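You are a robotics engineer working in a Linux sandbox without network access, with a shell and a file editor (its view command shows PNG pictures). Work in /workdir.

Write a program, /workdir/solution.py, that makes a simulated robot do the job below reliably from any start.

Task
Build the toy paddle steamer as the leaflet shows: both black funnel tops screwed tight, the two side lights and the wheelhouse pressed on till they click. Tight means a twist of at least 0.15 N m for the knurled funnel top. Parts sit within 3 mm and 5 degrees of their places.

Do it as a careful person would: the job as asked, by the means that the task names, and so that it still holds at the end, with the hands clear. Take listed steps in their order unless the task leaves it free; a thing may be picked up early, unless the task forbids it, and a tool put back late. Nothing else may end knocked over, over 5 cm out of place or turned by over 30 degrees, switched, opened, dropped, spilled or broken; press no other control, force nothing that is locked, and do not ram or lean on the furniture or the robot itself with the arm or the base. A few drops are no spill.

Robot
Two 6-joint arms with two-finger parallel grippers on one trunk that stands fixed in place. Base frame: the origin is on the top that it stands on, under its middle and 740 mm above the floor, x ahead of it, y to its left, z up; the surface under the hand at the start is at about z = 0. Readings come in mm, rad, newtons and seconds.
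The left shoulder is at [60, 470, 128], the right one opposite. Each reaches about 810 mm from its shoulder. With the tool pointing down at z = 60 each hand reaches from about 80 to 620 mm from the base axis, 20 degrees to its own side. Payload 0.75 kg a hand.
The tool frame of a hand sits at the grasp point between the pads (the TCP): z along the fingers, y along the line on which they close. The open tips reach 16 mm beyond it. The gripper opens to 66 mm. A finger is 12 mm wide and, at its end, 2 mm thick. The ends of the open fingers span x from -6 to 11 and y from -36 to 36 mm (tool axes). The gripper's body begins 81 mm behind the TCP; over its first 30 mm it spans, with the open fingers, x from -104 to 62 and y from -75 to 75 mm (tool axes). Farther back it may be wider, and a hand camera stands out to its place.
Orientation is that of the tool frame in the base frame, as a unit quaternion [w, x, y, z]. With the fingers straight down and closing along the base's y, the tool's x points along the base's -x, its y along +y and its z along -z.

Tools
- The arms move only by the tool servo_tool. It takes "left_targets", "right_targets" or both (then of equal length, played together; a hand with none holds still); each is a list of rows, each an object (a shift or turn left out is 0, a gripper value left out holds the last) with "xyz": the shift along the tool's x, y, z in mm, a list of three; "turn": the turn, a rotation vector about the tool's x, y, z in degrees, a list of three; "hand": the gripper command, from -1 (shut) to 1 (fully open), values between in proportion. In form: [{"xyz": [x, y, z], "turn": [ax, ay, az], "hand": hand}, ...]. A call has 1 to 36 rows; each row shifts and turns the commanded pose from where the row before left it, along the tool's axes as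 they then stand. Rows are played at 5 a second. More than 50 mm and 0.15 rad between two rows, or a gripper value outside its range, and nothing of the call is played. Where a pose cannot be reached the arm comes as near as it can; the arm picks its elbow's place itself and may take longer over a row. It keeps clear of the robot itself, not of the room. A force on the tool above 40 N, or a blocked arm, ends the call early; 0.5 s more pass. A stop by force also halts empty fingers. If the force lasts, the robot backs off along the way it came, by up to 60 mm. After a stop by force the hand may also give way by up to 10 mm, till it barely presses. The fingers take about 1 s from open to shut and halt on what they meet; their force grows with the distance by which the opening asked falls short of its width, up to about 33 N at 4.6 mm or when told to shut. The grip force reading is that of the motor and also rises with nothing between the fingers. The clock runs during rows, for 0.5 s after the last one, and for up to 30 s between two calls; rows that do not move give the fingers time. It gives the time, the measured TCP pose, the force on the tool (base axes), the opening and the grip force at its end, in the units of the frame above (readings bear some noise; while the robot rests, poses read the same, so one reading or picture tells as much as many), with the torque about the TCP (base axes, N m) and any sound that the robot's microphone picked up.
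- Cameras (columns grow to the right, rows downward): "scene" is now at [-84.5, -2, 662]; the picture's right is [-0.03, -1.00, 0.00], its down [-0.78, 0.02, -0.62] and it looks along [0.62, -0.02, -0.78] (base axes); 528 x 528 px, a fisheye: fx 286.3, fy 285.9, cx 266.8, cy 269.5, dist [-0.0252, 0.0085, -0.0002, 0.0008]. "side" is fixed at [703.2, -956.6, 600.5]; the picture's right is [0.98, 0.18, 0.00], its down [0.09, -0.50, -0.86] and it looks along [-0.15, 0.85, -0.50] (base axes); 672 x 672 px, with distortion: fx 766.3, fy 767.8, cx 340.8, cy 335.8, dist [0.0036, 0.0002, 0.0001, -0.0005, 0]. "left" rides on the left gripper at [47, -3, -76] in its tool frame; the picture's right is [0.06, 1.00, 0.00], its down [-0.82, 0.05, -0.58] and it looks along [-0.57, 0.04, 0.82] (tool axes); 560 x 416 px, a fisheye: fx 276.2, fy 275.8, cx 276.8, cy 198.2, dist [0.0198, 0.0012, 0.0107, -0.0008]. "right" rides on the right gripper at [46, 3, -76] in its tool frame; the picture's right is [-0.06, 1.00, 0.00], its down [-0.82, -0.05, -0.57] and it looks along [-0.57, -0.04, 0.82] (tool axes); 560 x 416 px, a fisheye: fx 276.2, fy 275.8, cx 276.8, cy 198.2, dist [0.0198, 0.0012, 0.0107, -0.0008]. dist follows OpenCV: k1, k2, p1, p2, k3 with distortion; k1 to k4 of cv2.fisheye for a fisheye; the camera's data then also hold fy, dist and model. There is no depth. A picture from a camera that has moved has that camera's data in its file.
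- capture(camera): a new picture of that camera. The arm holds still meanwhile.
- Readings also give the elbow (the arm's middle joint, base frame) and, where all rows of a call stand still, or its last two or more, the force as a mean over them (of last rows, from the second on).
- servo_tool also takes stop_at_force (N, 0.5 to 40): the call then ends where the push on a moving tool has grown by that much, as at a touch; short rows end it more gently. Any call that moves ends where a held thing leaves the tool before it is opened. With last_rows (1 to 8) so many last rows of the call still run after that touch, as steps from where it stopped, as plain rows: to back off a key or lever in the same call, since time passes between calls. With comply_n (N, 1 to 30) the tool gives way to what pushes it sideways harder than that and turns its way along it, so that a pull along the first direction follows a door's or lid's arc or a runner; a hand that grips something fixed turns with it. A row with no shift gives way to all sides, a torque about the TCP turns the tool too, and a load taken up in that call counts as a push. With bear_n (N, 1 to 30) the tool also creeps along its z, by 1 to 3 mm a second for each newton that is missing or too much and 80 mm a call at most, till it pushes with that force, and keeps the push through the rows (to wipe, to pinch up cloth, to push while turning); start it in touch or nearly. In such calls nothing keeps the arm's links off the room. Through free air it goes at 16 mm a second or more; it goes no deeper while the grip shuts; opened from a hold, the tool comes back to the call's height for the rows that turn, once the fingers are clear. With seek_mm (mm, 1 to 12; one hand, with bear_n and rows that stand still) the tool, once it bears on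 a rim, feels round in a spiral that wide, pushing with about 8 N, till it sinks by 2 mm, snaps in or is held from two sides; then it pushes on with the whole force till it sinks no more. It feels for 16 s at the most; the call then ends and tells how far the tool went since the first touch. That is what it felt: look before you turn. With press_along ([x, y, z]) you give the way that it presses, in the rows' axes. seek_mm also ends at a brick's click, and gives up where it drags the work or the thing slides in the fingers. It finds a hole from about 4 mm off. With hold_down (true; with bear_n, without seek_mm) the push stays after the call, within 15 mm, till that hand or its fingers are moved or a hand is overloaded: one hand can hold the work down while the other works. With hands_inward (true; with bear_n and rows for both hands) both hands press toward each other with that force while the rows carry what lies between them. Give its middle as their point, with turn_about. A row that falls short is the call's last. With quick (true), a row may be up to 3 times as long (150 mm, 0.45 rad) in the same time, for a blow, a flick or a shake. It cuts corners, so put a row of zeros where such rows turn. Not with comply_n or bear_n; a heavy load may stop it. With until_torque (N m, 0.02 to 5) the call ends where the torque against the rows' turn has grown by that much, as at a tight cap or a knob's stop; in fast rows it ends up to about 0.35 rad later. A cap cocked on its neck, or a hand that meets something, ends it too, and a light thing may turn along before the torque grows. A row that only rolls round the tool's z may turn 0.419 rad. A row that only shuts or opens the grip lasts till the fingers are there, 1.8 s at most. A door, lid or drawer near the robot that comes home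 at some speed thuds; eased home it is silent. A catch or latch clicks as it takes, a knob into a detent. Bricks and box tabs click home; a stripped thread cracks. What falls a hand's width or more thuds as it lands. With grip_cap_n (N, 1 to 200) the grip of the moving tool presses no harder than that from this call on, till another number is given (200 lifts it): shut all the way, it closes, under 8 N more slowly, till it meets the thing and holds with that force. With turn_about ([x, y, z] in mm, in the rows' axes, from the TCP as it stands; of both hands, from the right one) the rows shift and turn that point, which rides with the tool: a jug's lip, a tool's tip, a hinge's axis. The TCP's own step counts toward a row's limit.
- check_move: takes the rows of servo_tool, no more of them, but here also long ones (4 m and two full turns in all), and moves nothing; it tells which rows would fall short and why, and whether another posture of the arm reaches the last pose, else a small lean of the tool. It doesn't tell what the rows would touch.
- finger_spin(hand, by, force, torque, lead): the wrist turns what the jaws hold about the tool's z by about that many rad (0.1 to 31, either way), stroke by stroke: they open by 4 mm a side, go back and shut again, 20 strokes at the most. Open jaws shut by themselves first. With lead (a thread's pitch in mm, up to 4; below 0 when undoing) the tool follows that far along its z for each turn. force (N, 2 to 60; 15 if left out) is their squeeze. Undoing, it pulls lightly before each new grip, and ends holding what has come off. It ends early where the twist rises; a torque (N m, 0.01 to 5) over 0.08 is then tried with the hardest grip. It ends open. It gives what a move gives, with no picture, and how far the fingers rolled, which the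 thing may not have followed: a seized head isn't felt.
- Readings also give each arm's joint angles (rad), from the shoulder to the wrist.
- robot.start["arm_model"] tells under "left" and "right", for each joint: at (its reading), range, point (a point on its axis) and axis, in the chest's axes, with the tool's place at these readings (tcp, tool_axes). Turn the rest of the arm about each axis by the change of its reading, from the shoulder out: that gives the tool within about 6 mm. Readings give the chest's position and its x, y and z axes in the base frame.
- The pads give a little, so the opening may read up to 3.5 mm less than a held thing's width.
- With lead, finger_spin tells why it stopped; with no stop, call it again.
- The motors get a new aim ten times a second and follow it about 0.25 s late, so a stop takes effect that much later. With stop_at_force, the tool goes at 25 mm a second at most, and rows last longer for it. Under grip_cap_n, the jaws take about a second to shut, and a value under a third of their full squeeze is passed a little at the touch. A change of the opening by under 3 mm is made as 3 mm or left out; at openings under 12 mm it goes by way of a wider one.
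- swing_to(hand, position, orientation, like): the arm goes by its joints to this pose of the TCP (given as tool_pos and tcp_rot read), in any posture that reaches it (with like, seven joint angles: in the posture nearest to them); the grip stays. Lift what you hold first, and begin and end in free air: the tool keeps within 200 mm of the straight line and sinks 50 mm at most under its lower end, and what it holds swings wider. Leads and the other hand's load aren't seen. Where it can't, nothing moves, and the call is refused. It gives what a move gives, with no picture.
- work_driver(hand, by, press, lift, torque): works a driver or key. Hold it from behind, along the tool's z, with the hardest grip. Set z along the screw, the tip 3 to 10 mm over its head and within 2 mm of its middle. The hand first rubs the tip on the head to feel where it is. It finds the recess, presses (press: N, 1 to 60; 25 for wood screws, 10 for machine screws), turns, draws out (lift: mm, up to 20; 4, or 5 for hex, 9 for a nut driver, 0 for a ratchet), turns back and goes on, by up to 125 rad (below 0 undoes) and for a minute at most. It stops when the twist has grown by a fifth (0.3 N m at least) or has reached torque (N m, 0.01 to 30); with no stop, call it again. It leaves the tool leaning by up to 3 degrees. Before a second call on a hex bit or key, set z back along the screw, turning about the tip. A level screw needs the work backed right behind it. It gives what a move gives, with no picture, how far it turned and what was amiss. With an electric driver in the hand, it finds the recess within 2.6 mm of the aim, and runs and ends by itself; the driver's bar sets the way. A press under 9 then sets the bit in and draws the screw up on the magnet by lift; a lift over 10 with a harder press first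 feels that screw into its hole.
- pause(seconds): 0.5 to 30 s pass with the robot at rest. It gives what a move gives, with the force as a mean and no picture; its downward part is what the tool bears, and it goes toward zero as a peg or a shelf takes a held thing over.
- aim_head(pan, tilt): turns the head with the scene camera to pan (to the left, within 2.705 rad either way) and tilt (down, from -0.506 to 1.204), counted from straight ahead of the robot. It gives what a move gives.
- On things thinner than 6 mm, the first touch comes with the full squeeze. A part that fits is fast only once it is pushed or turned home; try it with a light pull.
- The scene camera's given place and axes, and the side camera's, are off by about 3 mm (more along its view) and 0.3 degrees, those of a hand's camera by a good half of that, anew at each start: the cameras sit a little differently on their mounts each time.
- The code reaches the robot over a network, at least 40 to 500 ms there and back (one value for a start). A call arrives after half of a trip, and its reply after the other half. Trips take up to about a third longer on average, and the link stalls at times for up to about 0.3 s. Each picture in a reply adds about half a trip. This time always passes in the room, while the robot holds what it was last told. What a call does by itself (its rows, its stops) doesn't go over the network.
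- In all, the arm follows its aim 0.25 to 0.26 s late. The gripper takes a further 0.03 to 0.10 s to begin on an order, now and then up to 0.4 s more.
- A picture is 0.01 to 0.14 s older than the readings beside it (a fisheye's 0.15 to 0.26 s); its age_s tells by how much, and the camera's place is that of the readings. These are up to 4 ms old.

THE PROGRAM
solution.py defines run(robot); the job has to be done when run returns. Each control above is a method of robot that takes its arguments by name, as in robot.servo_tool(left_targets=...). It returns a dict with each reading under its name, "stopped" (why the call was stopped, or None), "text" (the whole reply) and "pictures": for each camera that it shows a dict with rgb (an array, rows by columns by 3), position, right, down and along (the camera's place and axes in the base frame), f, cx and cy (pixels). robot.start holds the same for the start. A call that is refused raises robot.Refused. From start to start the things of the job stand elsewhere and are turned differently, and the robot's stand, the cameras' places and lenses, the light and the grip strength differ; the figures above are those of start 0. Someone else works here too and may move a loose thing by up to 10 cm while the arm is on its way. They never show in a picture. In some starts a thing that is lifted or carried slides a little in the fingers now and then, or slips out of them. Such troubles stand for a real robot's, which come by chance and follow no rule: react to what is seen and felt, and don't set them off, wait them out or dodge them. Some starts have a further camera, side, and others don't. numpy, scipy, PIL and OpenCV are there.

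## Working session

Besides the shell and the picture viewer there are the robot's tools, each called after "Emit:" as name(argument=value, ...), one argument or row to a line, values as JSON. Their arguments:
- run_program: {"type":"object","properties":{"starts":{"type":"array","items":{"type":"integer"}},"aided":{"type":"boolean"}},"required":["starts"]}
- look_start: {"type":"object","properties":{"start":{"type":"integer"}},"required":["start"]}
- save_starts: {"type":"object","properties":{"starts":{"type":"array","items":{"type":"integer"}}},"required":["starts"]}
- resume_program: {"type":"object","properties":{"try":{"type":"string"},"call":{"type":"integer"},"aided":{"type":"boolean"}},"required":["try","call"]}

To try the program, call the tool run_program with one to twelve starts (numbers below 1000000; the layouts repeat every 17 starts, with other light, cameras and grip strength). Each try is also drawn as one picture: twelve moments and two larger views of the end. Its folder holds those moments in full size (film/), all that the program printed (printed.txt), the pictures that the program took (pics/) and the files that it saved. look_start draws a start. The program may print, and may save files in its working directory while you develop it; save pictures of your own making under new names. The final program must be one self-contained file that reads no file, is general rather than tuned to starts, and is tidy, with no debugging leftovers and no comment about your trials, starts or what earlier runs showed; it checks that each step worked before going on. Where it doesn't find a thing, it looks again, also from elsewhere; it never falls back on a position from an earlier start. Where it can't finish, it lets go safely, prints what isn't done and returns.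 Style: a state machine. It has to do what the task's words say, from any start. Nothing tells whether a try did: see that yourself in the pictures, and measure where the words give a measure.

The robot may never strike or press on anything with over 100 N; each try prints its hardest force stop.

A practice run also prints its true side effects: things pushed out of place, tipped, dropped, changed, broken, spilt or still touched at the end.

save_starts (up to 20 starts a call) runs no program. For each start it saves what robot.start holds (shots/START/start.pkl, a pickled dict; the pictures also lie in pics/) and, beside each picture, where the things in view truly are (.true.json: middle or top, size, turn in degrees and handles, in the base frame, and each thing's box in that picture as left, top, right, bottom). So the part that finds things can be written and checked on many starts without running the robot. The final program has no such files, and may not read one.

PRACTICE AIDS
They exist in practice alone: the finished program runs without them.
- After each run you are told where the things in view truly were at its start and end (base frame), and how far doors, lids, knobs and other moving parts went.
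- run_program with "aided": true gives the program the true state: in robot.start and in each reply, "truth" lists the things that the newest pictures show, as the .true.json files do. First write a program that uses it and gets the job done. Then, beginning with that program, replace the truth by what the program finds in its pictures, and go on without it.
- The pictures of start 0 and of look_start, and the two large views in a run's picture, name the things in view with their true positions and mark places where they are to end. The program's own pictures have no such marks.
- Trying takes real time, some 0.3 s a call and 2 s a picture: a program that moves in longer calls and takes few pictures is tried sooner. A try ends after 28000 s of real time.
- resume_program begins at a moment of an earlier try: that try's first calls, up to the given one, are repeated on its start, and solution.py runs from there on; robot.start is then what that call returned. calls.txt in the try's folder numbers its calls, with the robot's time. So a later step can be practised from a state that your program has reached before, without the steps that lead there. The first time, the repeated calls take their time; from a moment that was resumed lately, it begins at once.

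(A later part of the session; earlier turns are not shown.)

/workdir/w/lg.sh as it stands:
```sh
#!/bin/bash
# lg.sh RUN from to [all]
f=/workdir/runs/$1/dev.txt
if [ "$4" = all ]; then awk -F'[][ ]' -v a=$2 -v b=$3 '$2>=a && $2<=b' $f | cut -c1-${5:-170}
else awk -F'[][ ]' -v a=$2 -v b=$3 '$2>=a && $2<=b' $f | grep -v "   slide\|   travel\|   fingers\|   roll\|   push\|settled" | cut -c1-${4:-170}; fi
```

```bash
cd /workdir; cat src/h_see.py src/d_edges.py
```

```text
# ---------------------------------------------------------------------------
# Seeing: fitting the things' shapes to a picture
# ---------------------------------------------------------------------------

HARD_TO_FIT = [kind.shape for kind in FURNITURE + (HULL,)]
FEWEST_EDGES = 12


class Fit:
    """The pose near a guess at which a shape best fits a picture.

    The body lists that shape and what rides on it, each with its pose on the first.
    Twists are about the shape's origin, in the camera's axes; cov says how far to search.
    Lenience lowers the score that counts as good, for a thing that has proved hard to see.
    """

    def __init__(self, picture, camera, body, guess, others, lenience, cov, prior=None):
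        self.picture, self.camera, self.body, self.others, self.lenience = picture, camera, body, others, lenience
        self.guess = inverse(camera) @ guess
        self.twist, self.score, self.count = np.zeros(6), 0.0, 0
        self.outline = self.trace(2.5)
        blur = self.blur(self.outline, cov) if len(self.outline) >= FEWEST_EDGES else 0
        self.searched = blur > 1.5
        if self.searched:
            self.search(cov)
            self.outline = self.trace(2.5)
        if len(self.outline) >= FEWEST_EDGES:
            self.refine(cov if prior is None else prior, min(blur, self.size() / 4))

    def pose(self):
        return self.camera @ nudged(self.guess, self.twist)

    def trace(self, spacing):
        placed = [(shape, self.pose() @ T) for shape, T in self.body]
        return Outline(self.picture, self.camera, placed + self.others, spacing)

    def size(self):
        return np.sqrt(self.outline.pixels.var(0).sum())

    def slopes(self, outline):
        slopes = outline.slopes()
        return np.hstack([slopes, np.cross(outline.seen_at - self.guess[:3, 3] - self.twist[:3], slopes)])

    def blur(self, outline, cov):
        """How many pixels the edges may be off."""
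        slopes = self.slopes(outline)
        return np.sqrt(np.percentile(((slopes @ cov) * slopes).sum(1), 80))

    def search(self, cov):
        """Narrows a cloud of poses down to those that have the right paints beside the edges."""
        random = np.random.default_rng(0)
        size = self.size()
        outline = self.trace(size / 6) if size > 20 else self.outline
        weight, mean = np.linalg.inv(cov), np.zeros(6)
        for _ in range(9 if len(outline) else 0):
            blur = self.blur(outline, cov)
            if blur < 0.9:
                break
            count = int(np.clip(100 + 900 * blur / size, 150, 900))
            twists = mean + random.standard_normal((count, 6)) @ np.linalg.cholesky(cov).T
            pixels = self.picture.project(apply(nudged(self.guess, twists), outline.points))
            side = max(1.8, min(0.6 * blur, 0.25 * size, 9))
            score = outline.agreement(pixels, side).mean(1) - 0.002 * ((twists @ weight) * twists).sum(1)
            best = twists[np.argsort(score)[-14:]]
            mean, cov = best.mean(0), np.cov(best.T) + 0.06 * cov
        self.twist = mean

    def refine(self, cov, blur):
        """Draws the outline onto the picture's edges, allowing for a shape that looks a little fat or thin."""
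        prior = np.pad(np.linalg.inv(cov), (0, 1))
        prior[6, 6] = 0.3 ** -2
        state = np.r_[self.twist, 0]
        for reach in [reach for reach in (10, 7, 5) if reach < blur] + [4, 3, 2, 2]:
            outline = self.outline
            offsets, sure, lit = outline.measure(reach)
            slopes = np.c_[self.slopes(outline), outline.own[0] * 1.0 - outline.own[1]]
            wanted = offsets + slopes[:, :6] @ state[:6]
            for _ in range(2):
                misfit = wanted - slopes @ state
                weighted = slopes.T * sure / (1 + (misfit / (0.45 * reach)) ** 2) ** 2 / max(0.7, reach / 5) ** 2
                weight, pull = weighted @ slopes, weighted @ wanted
                state = np.linalg.solve(weight + prior, pull)
            self.twist = state[:6]
            outline.move(nudged(self.guess, self.twist))
        self.misfit, self.sure = wanted - slopes @ state, sure
        self.count = lit.sum()
        self.score = (sure * np.exp(-0.5 * self.misfit ** 2)).sum() / max(self.count, 1)
        fat = weight[:6, 6] / (weight[6, 6] + prior[6, 6])
        self.weight, self.pull = weight[:6, :6] - np.outer(fat, weight[6, :6]), pull[:6] - fat * pull[6]

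    @property
    def good(self):
        return self.score > (0.27 if self.body[0][0] in HARD_TO_FIT else 0.36 - self.lenience) + 2.5 / max(self.count, 1)


class View:
    """A picture, the frame of the camera that took it, and what can be learnt from the two."""

    def __init__(self, world, camera, picture):
        self.world, self.camera, self.picture = world, camera, picture
        self.fits = {}
        u, v = np.meshgrid(np.arange(2, picture.width, 4), np.arange(2, picture.height, 4))
        pixels, eye = np.c_[u.ravel(), v.ravel()], camera.pose()
        hits = Hits(world.arm_shapes(), eye[:3, 3], picture.rays(pixels) @ eye[:3, :3].T)
        covered = ((hits.body >= 0) | ~picture.inside(pixels, 3)).reshape(u.shape)
        self.covered = cv2.resize(cv2.dilate(np.uint8(covered), np.ones((3, 3), np.uint8)),
                                  (picture.width, picture.height), interpolation=cv2.INTER_NEAREST)

    def around(self, thing):
        """All that may hide a thing or lie behind it."""
        return self.world.placed(*self.world.family(thing)) + self.world.arm_shapes()

    def size(self, thing):
        """Roughly how many pixels across a thing shows; 0 if it is out of view."""
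        points = apply(inverse(self.camera.pose()) @ thing.pose(), thing.kind.probes)
        pixels = self.picture.project(points)
        pixels = pixels[self.picture.inside(pixels)]
        return np.sqrt(pixels.var(0).sum()) if len(pixels) > 3 else 0

    def learn(self, frame, body, others, rough, cov=None, jolt=None):
        """Fits a body that rides on the frame, and learns from it if the fit is good.

        A rough shape misleads most about its distance. A poor fit is tried again as if after a jolt.
        """
        belief = self.world.belief
        slope = belief.relative(frame, self.camera)
        shape, camera = body[0][0], self.camera.pose()
        sight = apply(inverse(camera) @ frame.pose(), shape.centre)
        blur = rough + norm(sight) / 2000
        noise = np.diag(sigmas(blur, blur / max(shape.radius, 40)) ** 2)
        noise[:3, :3] += np.outer(sight, sight) * (5 * rough / shape.radius) ** 2
        prior = slope @ belief.cov @ slope.T + noise
        fitted = partial(Fit, self.picture, camera, body, frame.pose(), others, frame.lenience)
        fit = fitted(2 * prior if cov is None else cov, prior)
        if fit.score < 0.55 and fit.searched:
            fit = max(fit, fitted(1e-6 * prior, prior), key=lambda fit: fit.score - 2.5 / max(fit.count, 1))
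        if jolt is not None and fit.score < 0.55 and fit.count > 30:
            root = slope[:, frame.span] * jolt
            prior = prior + root @ root.T
            jolted = fitted(2 * prior, prior)
            if jolted.good and jolted.score > fit.score + 0.07 and jolted.count > 0.6 * fit.count:
                frame.loosen(jolt)
                fit = jolted
        if fit.good:
            belief.learn(slope, noise, fit.weight, fit.pull)
        return fit

    def follow(self, thing, cov=None):
        jolt = None if thing.kind in FURNITURE else thing.jolt()
        fit = self.learn(thing, self.world.body(thing), self.around(thing), thing.kind.rough, cov, jolt)
        self.fits[thing] = fit
        if self.near(fit):
            thing.trust += 0.5 * (fit.score - thing.trust)
        return fit.good

    def calibrate(self, arm):
        """Finds how the camera sits on its mount, from the open fingers."""
        arm.calibrated = self.learn(arm.tool, [(OPEN_FINGERS, np.eye(4))], [], 0.1).good

    def follow_all(self, things):
        sizes = {thing: self.size(thing) for thing in things if thing.found}
        for thing in sorted(sizes, key=lambda thing: (thing.kind in FURNITURE, -sizes[thing])):
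            if sizes[thing] > 7:
                self.follow(thing)

    def take_stock(self, arm):
        """Follows what is known, gives up on what is plainly gone, and looks for what is missing."""
        things = [thing for thing in self.world.things.values() if thing.kind not in (EASEL, BIN)]
        known = [thing for thing in self.world.known() if thing in things]
        self.follow_all(known)
        if self.lost():
            arm.tool.loosen(sigmas(4, 0.02))
            self.follow_all([thing for thing in known if not self.saw(thing)])
        for thing in known:
            excused = self.saw_boat() if thing.kind is HULL else thing.parent is not None
            if excused or not self.missed(thing):
                continue
            if thing.kind not in TRAYS:
                (self.hunt if thing.kind is HULL else self.reconsider)(thing)
                thing.found = not self.gone(thing)
            elif self.near(self.fits[thing]) and self.fits[thing].count > 80:
                self.hunt(thing)
        if not all(thing.found for thing in things):
            self.discover([thing for thing in things if not thing.found or thing.parent is None and thing.trust < 0.68
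                           and thing.kind not in FURNITURE + (HULL,)])

    def lost(self):
        """Whether most of what should show is missed, so that the camera is not where it is believed to be."""
        things = [thing for thing, fit in self.fits.items() if thing.kind not in FURNITURE and self.near(fit)]
        return sum(map(self.missed, things)) > max(1, sum(map(self.saw, things)))

    @staticmethod
    def near(fit):
        """Whether a fit was made from near, and not at the picture's blurred rim."""
        return fit.count > 22 and norm(fit.guess[:3, 3]) < min(380, 1.5 * fit.guess[2, 3])

    def gone(self, thing):
        """Whether a thing's place is in plain view, without the thing."""
        return self.fits[thing].score < 0.22 and self.near(self.fits[thing])

    def reconsider(self, thing):
        """Finds a thing afresh from its patch of paint, in case it rests otherwise than was thought."""
        kind, eye = thing.kind, self.camera.pose()[:3, 3]
        thing.found = False
        patches = [(paint, count, rays) for paint in kind.patches for count, rays, _ in self.blobs(paint)
                   if (Hits([thing.placed()], eye, rays).body == 0).mean() > 0.3]
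        thing.found = True
        rivals = [self.try_pose(thing, T, 2 + 0.1 * kind.shape.radius) for patch in patches for T in self.guesses(kind, *patch)]
        best = max([fit for fit in rivals if fit.good and self.fits_in(thing, fit.pose())],
                   key=lambda fit: fit.score, default=None)
        better = best is not None and best.score > self.try_pose(thing, thing.pose(), 1.5).score + 0.05
        if better:
            self.adopt(thing, best.pose())
        return better

    def hunt(self, thing):
        """Looks all round its last place for a large thing that may have been pushed or turned."""
        T = thing.pose()
        for reach, turns in ((0, (0, -0.25, 0.25, -0.5, 0.5)), (45, (0, -0.4, 0.4)), (90, (0, -0.4, 0.4))):
            places = np.unique((reach * turn(2, np.arange(8) * np.pi / 4)[:, :3, 0]).round(), axis=0)
            fits = [self.try_pose(thing, nudged(T, np.r_[place, 0, 0, yaw]), 20) for place in places for yaw in turns]
            best = max(fits, key=lambda fit: fit.score * (fit.count > 80))
            if best.count > 80 and best.score > 0.5:
                self.adopt(thing, station_poses(station(best.pose())))
                return

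    def saw(self, thing):
        return thing in self.fits and self.fits[thing].good

    def saw_boat(self, *left_out):
        """Whether the hull showed, or a large part that sits on it."""
        return any(self.saw(thing) for thing in self.world.family(self.world.hull) if thing.kind.large and thing not in left_out)

    def left_its_place(self, thing):
        fit = self.try_pose(thing, thing.pose(), 1)
        return fit.count > 22 and not fit.good

    def missed(self, thing):
        """Whether a thing should have shown well, but is not where it is believed to be."""
        return thing in self.fits and self.fits[thing].count > 22 and not self.fits[thing].good

    def blobs(self, paint):
        """Patches of a paint that nothing known accounts for, the largest first.

        Each comes as its pixel count, some of its rays, and whether it is in whole view.
        """
        for v, u in self.picture.regions(paint):
            sample = np.random.default_rng(0).choice(len(u), min(len(u), 150), replace=False)
            pixels = np.c_[u, v][sample]
            camera = self.camera.pose()
            rays = self.picture.rays(pixels) @ camera[:3, :3].T
            hits = Hits(self.world.placed() + self.world.arm_shapes(), camera[:3, 3], rays)
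            known = np.isin(hits.paint, (paint, UNSEEN, HOLE, PALE, STEEL) + (GLOSSY_BLACK,) * (paint == BLACK)) | ~self.picture.inside(pixels, 0)
            if known.mean() < 0.6 and rays[~known, 2].max() < -0.25:
                yield len(u) * (1 - known.mean()), rays[~known], not self.covered[v, u].any()

    def guesses(self, kind, paint, count, rays):
        """Poses in which a kind of thing would make such a patch."""
        eye = self.camera.pose()[:3, 3]
        x, z, usual_area = kind.patches[paint]
        for rest in kind.rests:
            height, floor = apply(rest, (x, 0, z))[2], 0
            for _ in range(3):
                points = eye + rays * ((floor + height - eye[2]) / rays[:, 2:])
                middle = points.mean(0)
                floor = self.world.floor(middle) + 8 * (kind in PLATES)
            area = count * (norm(middle - eye) / self.picture.focal[0]) ** 2
            if not (0.25 < area / usual_area < 2.4 and on_table(middle)):
                continue
            if kind in FURNITURE:
                near = points[points[:, 0] < np.percentile(points[:, 0], 50)]
                yield pose((middle[0] - x, middle[1], 0))
                yield pose(((points.min(0) + points.max(0)) / 2 - (x, 0, 0)) * (1, 1, 0))
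                yield pose((near[:, 0].min() - kind.shape.low[0], near[:, 1].mean(), 0))
                continue
            along = heading(np.linalg.svd(points - middle, full_matrices=False)[2][0])
            turns = 1 if kind.round and abs(rest[2, 2]) > 0.5 else 2 if kind.large else 8
            for yaw in along + np.arange(turns) * 2 * np.pi / turns:
                T = turn(2, yaw) @ rest
                yield pose(middle - apply(T, (x, 0, z))) @ T

    def try_pose(self, thing, T, shift):
        """Fits a thing that lies somewhere near a pose."""
        to_camera = twist_map(np.zeros(3), self.camera.pose()[:3, :3].T)
        root = to_camera * resting_sigmas(thing.kind, T, shift)
        return Fit(self.picture, self.camera.pose(), self.world.body(thing), T, self.around(thing), thing.lenience,
                   root @ root.T)

    def adopt(self, thing, T):
        """Takes a thing to rest at about this pose, and fits it there."""
        thing.put(None, T, resting_sigmas(thing.kind, T, 50))
        root = twist_map(np.zeros(3), self.camera.pose()[:3, :3].T) * sigmas(0.3, 0.003)
        thing.found = self.follow(thing, root @ root.T)

    def discover(self, things):
        """Looks for things that are missing or in doubt, the large ones first.

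        A part that is not in whole view is too easily mistaken, and is only marked for another look.
        """
        for large in (True, False):
            for paint in PAINTS:
                wanted = [thing for thing in things if paint in thing.kind.patches and thing.kind.large == large]
                for count, rays, whole in self.blobs(paint) if wanted else ():
                    kinds = {thing.kind: thing for thing in sorted(wanted[::-1], key=lambda thing: -thing.trust * thing.found)
                             if whole and thing.kind not in FURNITURE + (HULL,) or not thing.found}
                    fits = [(self.try_pose(thing, T, 2 + 0.1 * kind.shape.radius), thing)
                            for kind, thing in kinds.items() for T in self.guesses(kind, paint, count, rays)]
                    fit, thing = max([(fit, thing) for fit, thing in fits if self.convincing(fit, thing, rays)],
                                     key=lambda pair: pair[0].score, default=(None, None))
                    if fit is None or thing.found and fit.score < thing.trust + 0.1:
                        continue
                    if thing.kind in FURNITURE or whole and norm(fit.guess[:3, 3]) < 330 + 4 * thing.kind.shape.radius:
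                        self.adopt(thing, fit.pose())
                        thing.trust = fit.score
                    elif not thing.found:
                        thing.put(None, fit.pose(), 0)

    def convincing(self, fit, thing, rays):
        """Whether a fit is good, covers the patch, and leaves the thing outside all others."""
        T = fit.pose()
        covered = (Hits([(thing.kind.shape, T)], fit.camera[:3, 3], rays).body == 0).mean()
        if thing.kind in FURNITURE or not fit.good or covered < 0.7:
            return thing.kind in FURNITURE and fit.good and covered > 0.55
        least = 0.68 if thing.kind is TOP else 0.42 + 4 / fit.count
        return self.fits_in(thing, T) and (thing.kind.large or fit.score > least - 1.5 * thing.lenience)

    def fits_in(self, thing, T):
        """Whether a thing at this pose is outside all others; a tray's thin rim does not count."""
        others = [other.placed() for other in self.world.known(thing) if other.kind not in TRAYS]
        apart = min((norm(apply(T, thing.kind.shape.centre) - apply(S, shape.centre)) for shape, S in others), default=99)
        return apart > 14 and gaps(others, apply(T, thing.kind.probes), 0).min() > -4


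def station(T):
    """The x, y and heading of a pose."""
    return np.r_[T[:2, 3], heading(T[:3, 0])]


def station_poses(stations):
    return pose(stations * (1, 1, 0)) @ turn(2, stations[..., 2])


# ---------------------------------------------------------------------------
# Edges: where a model says they are, and where the picture has them
# ---------------------------------------------------------------------------

class Outline:
    """The visible edge points of the first of the placed shapes, with the paint on either side."""

    def __init__(self, picture, camera, placed, spacing, side=1.6):
        shape, T = placed[0]
        self.picture = picture
        eye = camera[:3, 3]
        found = [solid.edges(apply(inverse(T), eye)) for solid in shape.solids]
        rows = np.vstack([rows[seen] for rows, seen in found])
        owner = np.concatenate([np.full(seen.sum(), n) for n, (_, seen) in enumerate(found)])
        self.points, self.tangents = rows[:, :3], rows[:, 3:]
        self.move(inverse(camera) @ T)
        keep = np.flatnonzero(picture.inside(self.pixels))
        direction = heading(self.across[keep]) % np.pi // 0.8
        cells = (self.pixels[keep] // spacing) @ [4, 4000] + direction
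        keep = keep[np.unique(cells, return_index=True)[1]] if spacing > 3 else keep
        pixels, across = self.pixels[keep], self.across[keep]
        probes = picture.rays(np.vstack([pixels - side * across, pixels + side * across]))
        hits = Hits(placed, eye, probes @ camera[:3, :3].T)
        depth, paint, rise, body, solid = (
            v.reshape(2, -1) for v in (hits.depth, hits.paint, hits.rise, hits.body, hits.solid))
        own = (body == 0) & (solid == owner[keep])
        distance = np.linalg.norm(self.seen_at[keep], axis=1)
        hidden = (depth < distance - np.where(own, 12, 2.5)).any(0) | (paint == UNSEEN).any(0)
        shaded = own.all(0) & (np.abs(rise[0] - rise[1]) > 0.7) & (paint[0] > UNSEEN)
        useful = own.any(0) & ~hidden & ((paint[0] != paint[1]) | shaded) & (paint.max(0) > UNSEEN)
        cells = (pixels // spacing) @ [400, 400000] + paint.T @ [1, 20]
        chosen = np.flatnonzero(useful)[np.unique(cells[useful], return_index=True)[1]]
        self.rows = keep[chosen]
        self.points, self.tangents = self.points[self.rows], self.tangents[self.rows]
        self.paint, self.own = paint[:, chosen], body[:, chosen] == 0
        self.step = np.where(self.paint[0] == self.paint[1], np.sign(rise[1] - rise[0])[chosen], 0)
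        self.move(inverse(camera) @ T)

    def __len__(self):
        return len(self.points)

    def move(self, in_camera):
        """Projects the points anew, for another pose of the shape in the camera's frame."""
        self.seen_at = apply(in_camera, self.points)
        self.pixels = self.picture.project(self.seen_at)
        run = self.picture.project(self.seen_at + 0.1 * self.tangents @ in_camera[:3, :3].T) - self.pixels
        self.across = unit(run[:, ::-1] * [1, -1])

    def slopes(self):
        """Pixels across each edge for one mm along each axis of the camera."""
        moved = self.picture.project(self.seen_at + 0.01 * np.eye(3)[:, None])
        return ((moved - self.pixels) * self.across).sum(2).T * 100

    def agreement(self, pixels, *sides):
        """How well the paints on both sides fit, for edges at pixels (..., point, 2), at the best of some distances."""
        fit = 1.0
        for a, b in ((0, 1), (1, 0)):
            at = pixels + (a - b) * np.reshape(sides, (-1,) + (1,) * pixels.ndim) * self.across
            match = self.picture.matches(self.paint[a], at)
            unlike = 1 - self.picture.matches(self.paint[b], at)
            known = self.paint[a] > UNSEEN
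            background = np.maximum(match, (0.4 + 0.5 * self.picture.matches(SHADOW, at)) * unlike)
            other = np.where(self.own[a] | (self.paint[a] == self.paint[b]), match, background)
            fit = fit * np.where(known, other, np.where(self.paint[a] == HOLE, 0.6 + 0.4 * unlike, unlike)).max(0)
        return fit

    def measure(self, reach):
        """Offsets of the picture's edges along the normals, how sure each is, and whether it is lit."""
        steps = np.arange(-reach - 1.5, reach + 1.6, 0.5)
        line = self.pixels + steps[:, None, None] * self.across
        run = self.across[:, ::-1] * [0.8, -0.8]
        strip = sum(self.picture.colours(line + k * run) for k in (-1, 0, 1)) / 3
        change = strip[2:] - strip[:-2]
        strength = np.linalg.norm(change, axis=2) / np.sqrt(np.abs(strip[1:-1].max(2)) + 0.15)
        darker_hole = (self.paint[0] == HOLE) * 1.0 - (self.paint[1] == HOLE)
        wanted = np.where(np.maximum(*self.paint) == WHITE, self.step + darker_hole, self.step)
        before, middle, after = strength[:-2], strength[1:-1], strength[2:]
        peak = (middle > before) & (middle >= after) & (change[1:-1].sum(2) * wanted >= 0)
        offsets = steps[2:-2, None] + 0.25 * (before - after) / np.minimum(before - 2 * middle + after, -1e-9)
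        sure = peak * middle ** 2 / (middle ** 2 + 0.06 ** 2) * self.agreement(line[2:-2], 2.0, 3.5)
        best = (sure * np.exp(-0.5 * (steps[2:-2, None] / reach) ** 2)).argmax(0)
        column = np.arange(len(self))
        sure = sure[best, column]
        lit = np.maximum(np.clip(strip.max((0, 2)) / 0.12 - 0.6, 0, 1), sure)
        return np.where(sure > 0.15, offsets[best, column], 0), np.where(sure > 0.15, sure, 0), lit
```

```bash
cd /workdir; cat src/j_plan.py src/l_drive.py
```

```text
# ---------------------------------------------------------------------------
# Planning: postures, paths, grips and places to set things down
# ---------------------------------------------------------------------------

HAND_RADII = BALLS[:, 3] + np.interp(-BALLS[:, 2], (-5, 80), (0, 4))
BODY_RADII = np.r_[HAND_RADII, LINK_RADII]
PARKED = solve(pose((300, 0, 110)) @ DOWN)
LIFT, DRAW_IN = np.array([0, -1, 0, 0, 1, 0]), np.array([0, -1, 1, 0, 0, 0])
ASCENTS, DETOURS = (0, 35, 70, 110, 160), np.array([(0, 0), (0.15, 0), (0, 0.35), (0.2, 0.5), (0.4, 0.8)])
SPARE_TO_TAKE, SPARE_TO_LEAVE = 10.0, 8.0
WORST_COST, RESTAGING_COST, SHUNNING_COST, BRUSHING_COST = 9.0, 3.5, 6.0, 100.0
RUN_UP, RAKES = 8.0, (25.0, 45.0, 70.0)


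def opened(width, spare):
    return np.minimum(width + spare, FULL_OPENING)


def awkwardness(arm, q, care=0):
    """How little the arm likes these postures; infinite where it cannot take them.

    Work that needs care is best done upright, with no load on the soft roll joint of the forearm.
    """
    lean = np.arccos(np.clip(-chain(q + arm.joints.offset)[6][..., 2, 2], -1, 1))
    cost = ((np.maximum(0.8 - q[..., 2], 0) / 0.25) ** 2 + (0.6 + care) * q[..., 3] ** 2 + (q[..., 5] / 3) ** 2
            + (np.maximum(0.7 - q[..., 4], 0) / 0.3) ** 2 + (np.maximum(q[..., 4] - 1.9, 0) / 0.15) ** 2
            + (np.maximum(np.abs(q[..., 5]) - 2.6, 0) / 0.2) ** 2 + (1.8 + care / 2) * lean ** 2
            + (np.maximum(220 - wrist_reach(q), 0) / 35) ** 2)
    return np.where(arm.leeway(q) > 0, cost, np.inf)


def crowding(gap):
    """The cost of the gaps that the balls of a hand leave; no move is planned that would brush against something."""
    graze = np.maximum(0.8 - gap.min(-1), 0)
    cost = np.minimum(0.25 * np.exp(-np.maximum(gap, 0) / 2.5).sum(-1), 4) + 3 * graze + BRUSHING_COST * (graze > 2)
    return np.where(graze < 4.5, cost, np.inf)


def densely(corners, spacing=7.0):
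    """Postures along straight lines between the corners, about so many mm apart."""
    legs = [np.linspace(a, b, 2 + int(norm((b - a) * (600, 600, 400, 250, 250, 120)) / spacing))[1:]
            for a, b in zip(corners, corners[1:])]
    return np.vstack([corners[0]] + legs)


def ascent(arm, q, height):
    """Postures that raise the tool straight up, and lean it outward where the arm would not reach."""
    T = arm.frames(q)[2]
    axis = unit(np.cross(T[:3, 3] - arm.shoulder[:3, 3], UP))
    heights, leans = np.meshgrid(np.linspace(0, height, 1 + int(np.ceil(height / 15))), np.arange(0, 1, 0.02), indexing="ij")
    options = arm.angles(nudged(T, np.concatenate([heights[..., None] * UP, leans[..., None] * axis], -1)))
    able = options[..., 2] > min(0.7, q[2]) - 0.01
    postures = options[np.arange(len(options)), able.argmax(1)]
    return np.vstack([q, postures[(arm.leeway(postures) > 0) & able.any(1)]])


class Carry:
    """How to take a thing, and where to set it down on the way if it cannot go straight to its seat."""

    def __init__(self, arm, thing, costs, onward, stop=None):
        total = costs + onward
        same, number = np.unravel_index(total.argmin(), total.shape)
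        self.arm, self.thing, self.stop, self.cost = arm, thing, stop, total.min()
        self.grip, self.width = thing.kind.same[same] @ thing.kind.grips[number], thing.kind.widths[number]


class Planner:
    """Chooses the cheapest moves.

    It shuns tool poses at which a grip has failed; when restless, it also blurs the costs to find other moves.
    """

    def __init__(self, world):
        self.world = world
        self.shunned, self.restless, self.random = [], 0, np.random.default_rng(0)

    def balls(self, arm, q, opening):
        return np.concatenate([apply(arm.frames(q)[2], hand_centres(opening)), arm.link_centres(q)], -2)

    def gaps(self, centres, radii, placed, most=12.0):
        return np.minimum(gaps(placed, centres, radii, most), centres[..., 2] - radii)

    def rate(self, arm, stages, widths, spare, placed, care=0):
        """The cost of each of many moves through the stages; they grip at the first, and look from the last."""
        q = arm.angles(np.array(stages))
        cost = awkwardness(arm, q, care).max(0)
        able = cost < WORST_COST
        q, widths = q[:, able], np.broadcast_to(widths, cost.shape)[able]
        closing = [self.balls(arm, q[:1], opened(widths, share * spare)) for share in (0, 0.5)]
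        centres = np.concatenate([self.balls(arm, q, opened(widths, spare))] + closing)
        cost[able] += crowding(self.gaps(centres, BODY_RADII, placed).min(0))
        for T in self.shunned:
            unlike = np.abs(inverse(T) @ stages[0] - np.eye(4))
            cost += SHUNNING_COST * (unlike[..., 2, 2] < 0.04) * (unlike[..., 0, 1] < 0.2) * (unlike[..., :3, 3].max(-1) < 10)
        sight = apply(stages[-1][able], np.linspace(arm.mount[:3, 3], TIP, 10)[:-1])
        cost[able] += 0.2 * (12 - np.maximum(gaps(placed, sight, 0, 12.0).min(-1), 0))
        return np.where(able, cost + self.restless * self.random.random(cost.shape) ** 0.3, np.inf)

    def rate_visits(self, arm, thing, tools, widths, spare, rise, care):
        """The cost of backing off from each tool pose, and of rising from it."""
        stages = [tools, backed(tools, 20), backed(tools, thing.kind.hover), raised(tools, rise / 2), raised(tools, rise)]
        return self.rate(arm, stages, widths, spare, self.world.placed(thing), care)

    def grip_costs(self, arm, thing, T, spare, rise, care=0, tilt=np.eye(4)):
        """The costs of a thing's grips when it is at a pose, for each of its poses that look the same."""
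        kind = thing.kind
        own = gaps([(kind.shape, np.eye(4))], apply(kind.grips, hand_centres(opened(kind.widths, spare))), HAND_RADII)
        tools = (T @ kind.same @ tilt)[:, None] @ kind.grips
        costs = self.rate_visits(arm, thing, tools, kind.widths, spare, rise, care)
        return costs + np.where(own.min(1) > 1, kind.dislikes / 2, np.inf)

    def rise(self, thing):
        """How far a thing has to be lifted to be clear of whatever it lies in."""
        heights = np.arange(0, 150, 5.0)
        points = apply(raised(thing.pose(), heights), thing.kind.probes)
        near = gaps(self.world.placed(thing), points, 0).min(1) < 9
        return max(25.0, heights[near].max(initial=0) + 5)

    def seat_costs(self, arm, step):
        """The least cost of seating a step's part, for each of its grips."""
        thing, seat = self.world.things[step.part], self.world.seat(step)
        costs = np.min([self.grip_costs(arm, thing, raised(seat, drop), SPARE_TO_LEAVE, step.slide + 12 - drop, step.care).min(0)
                        + drop / 8 for drop in {0, step.drop / 2, step.drop}], 0)
        return np.where((thing.kind.grips[:, 2, 2] < -0.999) | (step.fastening != SCREWED), costs, np.inf)

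    def stops(self, thing):
        """Poses in which a thing could be set down for a new grip, near either arm and between them.

        They keep well within the table, which is at least as wide as the arms' feet are apart.
        """
        x, y = grid(np.arange(330, 620, 20), np.arange(-520, 521, 20))
        reach = np.array([np.hypot(x - arm.shoulder[0, 3], y - arm.shoulder[1, 3]) for arm in self.world.arms])
        way = np.hypot(x - thing.pose()[0, 3], y - thing.pose()[1, 3])
        found = []
        for rest in thing.kind.rests:
            for yaw in [0] if thing.kind.round and rest[2, 2] > 0.5 else rad(np.arange(0, 360, 45)):
                poses = pose(np.c_[x, y, 0 * x]) @ turn(2, yaw) @ rest
                probes = thing.kind.probes[::1 + len(thing.kind.probes) // 25]
                room = gaps(self.world.placed(thing), apply(poses, probes), 0, 60.0).min(1)
                for unhandy in (*np.abs(reach - 400), reach.max(0)):
                    cost = np.where(room > 20, 0.3 * unhandy + 0.05 * way - room, np.inf)
                    found += [poses[cost.argmin()]] * bool(cost.min() < np.inf)
        return found

    def carry(self, step):
        """The first leg of the cheapest way to bring a step's part to its seat; None if there is none."""
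        arms, thing = self.world.arms, self.world.things[step.part]
        here = [self.grip_costs(arm, thing, thing.pose(), SPARE_TO_TAKE, self.rise(thing)) for arm in arms]
        seat = np.array([self.seat_costs(arm, step) for arm in arms])
        options = [Carry(arm, thing, here[n], seat[n]) for n, arm in enumerate(arms)]
        stands_alone = thing.kind != MAST and thing.parent is None
        if min(option.cost for option in options) > RESTAGING_COST + 1 and seat.min() < BRUSHING_COST and stands_alone:
            stops = self.stops(thing)
            leaving = np.array([[np.min([self.grip_costs(arm, thing, stop, SPARE_TO_LEAVE, 25, 0, tilt).min(0) + cost
                                         for tilt, cost in thing.kind.landings(stop)], 0) for arm in arms] for stop in stops])
            taking = np.array([[self.grip_costs(arm, thing, stop, SPARE_TO_TAKE, 25).min(0) for arm in arms] for stop in stops])
            onward = (taking + seat).min((1, 2))
            onward = np.minimum(onward, ((taking[:, None] + leaving).min((2, 3)) + onward).min(1) + RESTAGING_COST)
            options += [Carry(arm, thing, here[n], leaving[k, n] + onward[k] + RESTAGING_COST, stop)
                        for k, stop in enumerate(stops) for n, arm in enumerate(arms)]
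        best = min(options, key=lambda option: option.cost)
        return best if best.cost < BRUSHING_COST else None

    def raking(self, thing):
        """An arm, a tool pose from which its shut fingertips sweep a thing to where it can be gripped, and the sweep."""
        arms, placed = self.world.arms, self.world.placed(thing)
        points, middle = (apply(thing.pose(), own) for own in (thing.kind.probes, thing.kind.shape.centre))
        swing, lean, bite = grid(rad([-30, 0, 30]), rad(np.arange(0, 56, 9)), (4, 8, 12))
        best = BRUSHING_COST, None, None, None
        for bearing, length in zip(*grid(rad(np.arange(0, 360, 20)), RAKES)):
            way = turn(2, bearing)[:3, 0]
            room = gaps(placed, apply(pose(np.outer(np.linspace(5, length, 8), way) + 2 * UP), points), 0).min(1)
            if room.min() < -1:
                continue
            swept = pose(length * way) @ thing.pose()
            grip = min(self.grip_costs(arm, thing, swept, SPARE_TO_TAKE, 25).min() for arm in arms)
            behind = ((middle - points) @ way).max() + RUN_UP
            tips = middle - behind * way + np.outer(points[:, 2].max() - middle[2] - bite, UP)
            for arm in arms:
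                out = middle - arm.shoulder[:3, 3]
                starts = pose(tips) @ turn(2, heading(out) + swing) @ turn(1, -lean) @ DOWN @ pose(-TIP - (4, 0, 0))
                sweep = [pose(far * way - 1.5 * UP) @ starts for far in np.r_[0:18:3, np.linspace(18, RUN_UP + length, 4)]]
                cost = self.rate(arm, [starts, raised(starts, 35)], 0, 0, self.world.placed()) + self.rate(arm, sweep, 0, 0, placed)
                cost += min(grip, 20) + 2 * way @ unit(out) - room[-1] / 6 + length / 25 - bite / 3
                if cost.min() < best[0]:
                    best = cost.min(), arm, starts[cost.argmin()], (RUN_UP + length) * way
        return best[1:]

    def placings(self, arm, goals, rise, care):
        """Of goals for the held thing, each a pose, a tilt from it and a cost, the few that suit the hand best."""
        thing = arm.held
        options = [(T @ same, tilt, cost) for T, tilt, cost in goals for same in thing.kind.same]
        poses, tilts, costs = map(np.array, zip(*options))
        costs = costs + self.rate_visits(arm, thing, poses @ tilts @ inverse(thing.local), arm.width, SPARE_TO_LEAVE, rise, care)
        return [(poses[k], tilts[k]) for k in np.argsort(costs)[:6] if costs[k] < np.inf]

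    def viewpoint(self, point, distance, tried=(), arms=None):
        """An arm and a tool pose for a clear look at a point, unlike the camera places already tried."""
        best = np.inf, None, None
        placed = self.world.placed()
        for arm in arms or self.world.arms:
            swing, lean, far = grid(rad(np.arange(-60, 61, 20)), rad(np.arange(0, 56, 9)), distance * np.array([1, 1.3]))
            azimuth = heading(point - arm.shoulder[:3, 3]) + swing
            tools = backed(pose(point) @ turn(2, azimuth) @ turn(1, -lean) @ DOWN, far)
            q = arm.angles(tools)
            eyes = (tools @ arm.camera.local)[:, :3, 3]
            cost = awkwardness(arm, q) + far / distance + np.where(eyes[:, 0] > 150, 0, np.inf)
            cost += np.where(self.gaps(self.balls(arm, q, FULL_OPENING), BODY_RADII, placed, 25.0).min(1) > 20, 0, np.inf)
            for eye in tried:
                cost += 4 * np.exp(-(np.linalg.norm(eyes - eye, axis=1) / 70) ** 2)
            for k in np.flatnonzero(cost < np.inf):
                sight = point - eyes[k]
                cost[k] += 3 * (Hits(placed, eyes[k], unit(sight)[None]).depth[0] < norm(sight) - 40)
            if cost.min() < best[0]:
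                best = cost.min(), arm, tools[cost.argmin()]
        return best[1:]

    def peek(self, arm, over):
        """A tool pose near one over the boat, from which the held part hides less of the boat."""
        world, thing = self.world, arm.held
        shift, spin = grid(np.arange(-80, 81, 20.0), np.arange(-0.9, 1, 0.3))
        twists = np.c_[np.outer(shift, world.hull.pose()[:3, 1]), np.outer(spin, UP)]
        stages = [nudged(over, share * twists) for share in (0.5, 1)]
        placed = world.placed(thing)
        cost = 0.3 * self.rate(arm, stages, arm.width, 0, placed) + np.abs(shift) / 150 + np.abs(spin) / 3
        room = gaps(placed, apply(np.array(stages) @ thing.local, thing.kind.probes), 0).min((0, 2))
        points = apply(inverse(stages[-1] @ arm.mount) @ world.hull.pose(), HULL.probes)
        rays = unit(points).reshape(-1, 3)
        near = [(shape, inverse(arm.camera.pose()) @ T) for shape, T in [thing.placed()] + arm.placed()[-2:]]
        shown = (Hits(near, np.zeros(3), rays).body < 0) & (rays[:, 2] > 0.7) & (np.abs(rays[:, 1]) < 0.62)
        worth = (shown.reshape(len(shift), -1) / (points ** 2).sum(2)).sum(1)
        return stages[-1][np.where(room > 6, cost - np.log(worth + 1e-6), np.inf).argmin()]

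    def path(self, arm, goal, opening):
        """Postures, one for each row, that take an arm and its load to a goal; slow where it is tight."""
        world = self.world
        load = [arm.held] if arm.held else []
        placed = world.placed(*load) + world.other(arm).placed()
        floor = 40 if world.things["mast"].found else 100
        radii = np.r_[BODY_RADII, np.full(sum(len(thing.kind.probes) for thing in load), 2.0)]
        lowest = np.where(radii > 30, 0, radii + floor)
        best = -np.inf, None
        for up, down, detour in sorted(zip(*grid(ASCENTS, ASCENTS, range(len(DETOURS)))), key=lambda k: np.dot(k, (1, 1, 60))):
            up, down = (densely(ascent(arm, q, height)) for q, height in ((arm.q, up), (goal, down)))
            aside = np.clip(np.array([up[-1], down[-1]]) + DETOURS[detour] @ [LIFT, DRAW_IN], LOWEST - 0.05, HIGHEST)
            q = np.vstack([up, densely([up[-1], *aside, down[-1]]), down[::-1]])
            if wrist_reach(q).min() < min(100, *wrist_reach(q[[0, -1]])):
                continue
            tools = arm.frames(q)[2]
            centres = np.concatenate([self.balls(arm, q, opening)]
                                     + [apply(tools @ thing.local, thing.kind.probes) for thing in load], 1)
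            clear = gaps(placed, centres, radii, 60.0).min(1)
            gap = np.minimum(clear, (centres[..., 2] - lowest).min(1))
            steps = np.linalg.norm(np.diff(centres, axis=0), axis=2).max(1)
            way = np.r_[0, np.cumsum(steps)]
            needed = np.minimum(18, np.minimum(gap[0] + 0.15 * way, gap[-1] + 0.15 * (way[-1] - way)) - 2.5)
            upright = np.r_[:len(up), -len(down):0]
            needed[upright] = np.minimum(needed[upright], 4)
            margin = (gap - needed).min()
            if margin > best[0] and clear.min() > min(3, clear[0], clear[-1]) - 2.5:
                best = margin, q, tools, steps / (9 + 0.6 * np.maximum(gap[1:], 0))
            if best[0] >= 0:
                break
        if best[0] < -12:
            return None
        _, q, tools, rows = best
        turns = np.linalg.norm(rotvec(tools[1:, :3, :3] @ np.swapaxes(tools[:-1, :3, :3], 1, 2)), axis=1)
        clock = np.r_[0, np.cumsum(np.maximum(rows, turns / 0.125) + 1e-6)]
        ticks = np.linspace(0, clock[-1], 2 + int(clock[-1]))[1:]
        return np.array([np.interp(ticks, clock, angles) for angles in q.T]).T


# ---------------------------------------------------------------------------
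# Moving an arm whose joints sag and stick
# ---------------------------------------------------------------------------

MOST_ROWS = 36
LIGHT_GRIP, FULL_GRIP = 16, 200
SNUG_TWIST, TIGHT_TWIST = 0.09, 0.22
RUB_STROKE, LANDING_FORCE = 3.5, 13


class Setback(Exception):
    """Something did not go as planned; the job takes stock and tries again."""


class NoPath(Setback):
    pass


def play(q):
    """How far each joint may stay behind its aim before it moves; more where it bears more."""
    reach = np.linalg.norm(chain(q)[6][..., :2, 3], axis=-1)
    return (np.multiply.outer(np.maximum(reach - 300, 0), [0, 0.0275, 0.013, 0, 0, 0]) + [5.7, 6, 4.5, 1.5, 1.5, 2.5]) / 1000


def sag(q):
    """How far the aim has to lead the joints for the arm's own weight."""
    return play(q) * [0, -1, -1, 0, 0, 0] + [0, -0.007, -0.0045, 0, 0.001, 0]


def rows_through(aims):
    """Rows for servo_tool that lead through joint angles, split where they would be too long."""
    poses = chain(aims)[6]
    rows = []
    for k, move in enumerate(inverse(poses[:-1]) @ poses[1:]):
        count = 1 + int(max(norm(move[:3, 3]) / 47, norm(rotvec(move[:3, :3])) / 0.14))
        part = chain(np.linspace(aims[k], aims[k + 1], count + 1))[6]
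        rows += [{"xyz": T[:3, 3].tolist(), "turn": np.degrees(rotvec(T[:3, :3])).tolist()}
                 for T in inverse(part[:-1]) @ part[1:]]
    return rows


class Drive:
    """Commands one arm. A joint follows its aim with a bias, and with some play on each change of direction."""

    def __init__(self, robot, world, arm):
        self.robot, self.world, self.arm = robot, world, arm
        self.aim, self.bias, self.edge = arm.q, np.zeros(6), np.zeros(6)
        self.heard, self.drags = "", []

    def call(self, control, **arguments):
        try:
            reply = getattr(self.robot, control)(**arguments)
        except self.robot.Refused as refusal:
            raise Setback(str(refusal))
        for arm in self.world.arms:
            arm.note(reply)
        self.heard += str(reply.get("heard", ""))
        return reply

    def clicked(self):
        return "snap" in self.heard or "click" in self.heard

    def servo(self, rows, **options):
        """Plays rows; the aim is lost where they are stopped or fall short."""
        for first in range(0, len(rows), MOST_ROWS):
            reply = self.call("servo_tool", **{self.arm.name + "_targets": rows[first:first + MOST_ROWS]}, **options)
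            if reply["stopped"] or "out of reach" in reply["text"]:
                self.fix_aim()
                if reply["stopped"] or len(rows) > 4:
                    raise Setback(reply["stopped"] or "out of reach")
        return reply

    def command(self, aims, opening=None, **options):
        rows = rows_through(np.vstack([self.aim, aims]))
        if opening is not None:
            rows[0]["hand"] = 2 * float(opening) / FULL_OPENING - 1
        self.aim = aims[-1]
        self.servo(rows, **options)

    def fingers(self, opening, force=FULL_GRIP):
        self.servo([{"hand": 2 * float(opening) / FULL_OPENING - 1}], grip_cap_n=force)

    def roll(self, angle):
        """Rolls the hand about its own axis, and tells by how much the twist exceeds that of free turning."""
        count = 1 + int(abs(angle) / 0.35)
        self.aim = self.aim + np.r_[np.zeros(5), angle]
        self.edge[5] = np.sign(angle)
        reply = self.servo([{"turn": [0, 0, float(np.degrees(angle / count))]}] * count)
        twist = -np.dot(reply[self.arm.name + "_torque"], self.arm.tool.pose()[:3, 2])
        excess = twist - np.median(self.drags or twist)
        if angle > 0 and excess < SNUG_TWIST:
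            self.drags.append(twist)
        return excess

    def lead(self, q):
        return q + sag(q) + self.bias + self.edge * play(q)

    def learn_bias(self, gain):
        error = self.aim - self.lead(self.arm.q)
        if np.abs(error).max() > 0.07:
            self.fix_aim()
        else:
            self.bias = np.clip(self.bias + gain * error, -0.045, 0.045)

    def fix_aim(self):
        """Sets the arm's aim outright, to stay where it is; rows only ever shift the aim."""
        self.aim, self.edge = self.arm.q, np.zeros(6)
        aim = self.lead(self.arm.q)
        T = self.arm.shoulder @ chain(aim)[6]
        x, y, z, w = Rotation.from_matrix(T[:3, :3]).as_quat().tolist()
        with suppress(Setback):
            self.call("swing_to", hand=self.arm.name, position=T[:3, 3].tolist(), orientation=[w, x, y, z],
                      like=self.arm.readings)
            self.aim = aim

    def travel(self, path, opening=None):
        """Goes through free air along postures, one for each row."""
        moves = np.diff(np.vstack([self.arm.q, path]), axis=0)
        edges = np.clip(moves / 0.02, -0.7, 0.7)
        self.edge = edges[-1]
        self.command(path + sag(path) + self.bias + edges * play(path), opening)
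        self.learn_bias(0.3)

    def slide(self, T, pace=8.0, opening=None, free=True, **options):
        """Moves the tool in a straight line to a pose, by so many mm a row, as far as the arm reaches."""
        arm = self.arm
        start = arm.tool.pose()
        twist = difference(T, start)
        shares = np.linspace(0, 1, 2 + int(max(norm(twist[:3]), 100 * norm(twist[3:])) / pace))[1:]
        path = arm.angles(nudged(start, np.outer(shares, twist)))
        able = (arm.leeway(path) > min(arm.leeway(arm.q), 0) - 0.05) & (np.abs(path - arm.q).max(1) < 1.5)
        path = path[np.logical_and.accumulate(able)] if able[0] else arm.q[None]
        change = path[-1] - arm.q
        self.edge = np.where(np.abs(change) > 0.2 * play(arm.q), np.sign(change), self.edge)
        self.command(self.lead(path), opening, **options)
        if free and arm.force[2] > LANDING_FORCE and arm.tool.pose()[2, 3] > T[2, 3] + 5:
            self.fix_aim()
            raise Setback("the hand has landed on something")
        if free:
            self.learn_bias(0.5)

    def miss(self, T, point):
        """How far a point that rides with the tool is from its place at a pose; sideways counts most."""
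        now = self.arm.tool.pose()
        off = apply(T, point) - apply(now, point)
        return max(norm(off[:2]), abs(off[2]) / 3, 35 * norm(difference(T, now)[3:]))

    def settle(self, T, tolerance, point=TIP, tries=6):
        """Corrects the tool's pose till it is within a tolerance; the wrist alone makes the finest moves."""
        arm = self.arm
        for attempt in range(tries):
            if self.miss(T, point) < tolerance * (1 + 0.12 * attempt):
                break
            now = arm.tool.pose()
            off = apply(T, point) - apply(now, point)
            wrist = self.jacobian(apply(now, point))[:, 3:5]
            turns = np.linalg.solve(wrist[:2].T @ wrist[:2] + 400 * np.eye(2), wrist[:2].T @ off[:2])
            twist = wrist @ turns
            rest = max(norm(off[:2] - twist[:2]), abs(off[2] - twist[2]) / 3,
                       35 * norm(difference(T, now)[3:] - twist[3:]))
            if rest < 0.85 * tolerance:
                self.command((self.aim + np.r_[0, 0, 0, turns, 0])[None])
            else:
                self.slide(T)

    def jacobian(self, point):
        """How each joint moves a point that rides with the tool."""
        arm = self.arm
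        frames = [pose(-point) @ arm.base.local @ T for T in chain(arm.q + arm.joints.offset)]
        return joint_twists(frames)

    def give(self):
        """By how many mm the tool yields to one newton from below."""
        return (self.jacobian(self.arm.tool.pose()[:3, 3])[2] ** 2 / STIFFNESS).sum()

    def push(self, point, force, rows=2):
        """Leans straight down on a point of whatever the hand touches, by aiming each joint past its place."""
        q = self.arm.q
        strain = -force * self.jacobian(point)[2] / STIFFNESS
        self.edge = np.where(np.abs(strain) > 0.2 * play(q), np.sign(strain), 0)
        self.command(np.linspace(self.aim, self.lead(q) + strain, rows + 1)[1:])

    def rub(self, point, aside):
        """Rubs a point to and fro with the wrist, while the soft forearm draws it so many mm aside."""
        levers = np.linalg.norm(self.jacobian(point)[:3, 3:5], axis=0)
        turns = np.c_[np.full(12, aside), RUB_STROKE * np.sin(np.arange(1, 13) * np.pi / 2 - np.pi / 4)] / levers
        self.command(self.aim + np.pad(turns, ((0, 1), (3, 1))))
```

```bash
cd /workdir/w; ./lg.sh 032_start67 120 215 200 | head -150; ls ../runs/032_start67/*.pkl | grep '/s0' | head -30
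```

```text
[121 243]   look v031 right roof:0.65 hull:0.78 cabin:0.72 paddlew:0.74 deck:0.56 boiler:0.72 bigtray:0.60
[128 251]   look v032 right hull:0.79 cabin:0.72 deck:0.54 paddlew:0.82 boiler:0.64 bigtray:0.70
[128 251] INSERT boiler try 1.0 h 6.0 [ 502.3 -201.7  -37.4]
[131 258]   look v033 right hull:0.74 deck:0.62 boiler:0.68 paddlew:0.66 bigtray:0.46
[134 260]   look v034 right hull:0.73 deck:0.63 boiler:0.61 paddlew:0.65 bigtray:0.54
[144 272]     rub 0 moved [-0.7 -0.5 -0.5] F [ 7.7  5.3 14.3]
[145 275]     rub 5 moved [-1.5  2.3 -1.5] F [ 3.1  2.9 10.1]
[145 275]   coax from 11.7 True h 9.7 xy [-2.2  2.6]
[148 280]     rub 0 moved [-0.8 -1.3 -0.2] F [ 1.7  2.3 10.8]
[149 284]     rub 5 moved [-0.1  0.4 -0.1] F [-1.1 -0.9 12.3]
[150 287]     rub -5 moved [ 0.3 -0.5 -0.2] F [-7.3 -3.4  9.5]
[151 290]     rub -5 moved [ 0.1  0.1 -0.1] F [-4.8 -1.1  9.6]
[152 293]     rub 5 moved [0.5 0.8 0. ] F [-2.5 -0.2 10. ]
[152 293]   coax from 4.9 False h 4.3 xy [-2.9  4. ]
[152 293]   lower from 12.6 to 0.0 False h 4.3 xy [-2.9  4. ]
[155 295]   look v035 right hull:0.73 deck:0.60 boiler:0.61 paddlew:0.52
[158 298]   look v036 right hull:0.74 deck:0.72 boiler:0.64
[167 306]   lower from 4.3 to 0.0 True h 2.1 xy [-2.1  1.1]
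[167 306] RELEASE boiler try 1.0 h 2.1 [ 505.5 -202.9  -37.5]
[169 308] VERIFY boiler try 1.0 h 0.0 [ 505.5 -202.9  -37.5]
[171 310]   look v037 right hull:0.71 deck:0.73 bigtray:0.60!
[174 316]   look v038 right hull:0.68 cabin:0.71 boiler:0.27! roof:0.76 paddlew:0.77 captain:0.65 sailor:0.67 afttop:0.97 wheelho:0.75 bigtray:0.61 smalltr:0.69
[178 324]   look v039 left hull:0.67 deck:0.74 boiler:0.20! paddlew:0.43 cabin:0.77 roof:0.67 bigtray:0.64
[182 332]   look v040 right hull:0.70 deck:0.77 cabin:0.86 paddlew:0.66 boiler:0.20! bigtray:0.57
[182 332] CHOOSE boiler try 1.0 h 0.0 [ 509.5 -207.3  -37.5]
[185 336]   look v041 right hull:0.66 cabin:0.78 roof:0.72 paddlew:0.75 mast:0.56 forefun:0.58 aftfunn:0.72 captain:0.57 bigtray:0.85 smalltr:0.79
[188 341]   look v042 right hull:0.62 deck:0.66 mast:0.46 forefun:0.66 aftfunn:0.58 captain:0.49 sailor:0.72 smalltr:0.64
[191 346]   look v043 right hull:0.61 deck:0.85 roof:0.69 cabin:0.80 paddlew:0.78 forefun:0.63 aftfunn:0.80 captain:0.89 foretop:0.92 bigtray:0.61 smalltr:0.75
[194 351]   look v044 right hull:0.62 paddlew:0.75 mast:0.54 aftfunn:0.77 deck:0.65 captain:0.60 smalltr:0.76 bigtray:0.70
[197 356]   look v045 right hull:0.66 cabin:0.76 roof:0.83 deck:0.75 paddlew:0.69 forefun:0.68 aftfunn:0.70 captain:0.54 bigtray:0.63 smalltr:0.69
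[200 360]   look v046 right deck:0.85 hull:0.66 roof:0.76 cabin:0.75 paddlew:0.74 forefun:0.70 aftfunn:0.80 captain:0.70 bigtray:0.54 smalltr:0.64
[203 365]   look v047 right hull:0.66 deck:0.73 roof:0.70 cabin:0.78 paddlew:0.66 captain:0.59 bigtray:0.77 smalltr:0.66
[206 370]   look v048 right hull:0.62 deck:0.76 roof:0.82 cabin:0.75 paddlew:0.62 mast:0.39! forefun:0.48 aftfunn:0.58 bigtray:0.59 smalltr:0.60
[209 375]   look v049 right hull:0.64 deck:0.68 roof:0.72 aftfunn:0.75 bigtray:0.71 smalltr:0.79
[212 379]   look v050 right hull:0.64 deck:0.83 roof:0.76 paddlew:0.62 aftfunn:0.65 bigtray:0.61 smalltr:0.70 boiler:0.36 +['boiler']
[212 379] INSPECT boiler try 2.0 h -2.9 [ 509.4 -207.4  -37.5]
[215 388]   look v051 right roof:0.72 deck:0.76 cabin:0.79 boiler:0.34 paddlew:0.57 bigtray:0.56
[215 388]   plan boiler right cost 10.6 lean 31 griptilt 80 w 28.0 at [ 546. -594.   28.] stop (array([ 330., -320.,    0.]), array([0., 0., 1.])) 8.3s
[215 388] TAKE boiler try 2.0 h -3.1 [ 509.4 -207.4  -37.5]
../runs/032_start67/s0000_survey.pkl
../runs/032_start67/s0099_choose.pkl
../runs/032_start67/s0099_tow.pkl
../runs/032_start67/s0115_choose.pkl
../runs/032_start67/s0115_inspect.pkl
../runs/032_start67/s0118_take.pkl
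../runs/032_start67/s0128_insert.pkl
../runs/032_start67/s0167_release.pkl
../runs/032_start67/s0169_verify.pkl
../runs/032_start67/s0182_choose.pkl
../runs/032_start67/s0212_inspect.pkl
../runs/032_start67/s0215_take.pkl
../runs/032_start67/s0218_choose.pkl
../runs/032_start67/s0218_recover.pkl
../runs/032_start67/s0308_inspect.pkl
../runs/032_start67/s0311_take.pkl
../runs/032_start67/s0314_choose.pkl
../runs/032_start67/s0314_inspect.pkl
../runs/032_start67/s0314_recover.pkl
../runs/032_start67/s0318_choose.pkl
../runs/032_start67/s0379_tow.pkl
../runs/032_start67/s0394_choose.pkl
../runs/032_start67/s0440_inspect.pkl
../runs/032_start67/s0444_take.pkl
../runs/032_start67/s0456_set_down.pkl
../runs/032_start67/s0463_recover.pkl
../runs/032_start67/s0470_set_down.pkl
../runs/032_start67/s0475_recover.pkl
../runs/032_start67/s0482_set_down.pkl
../runs/032_start67/s0487_recover.pkl
```

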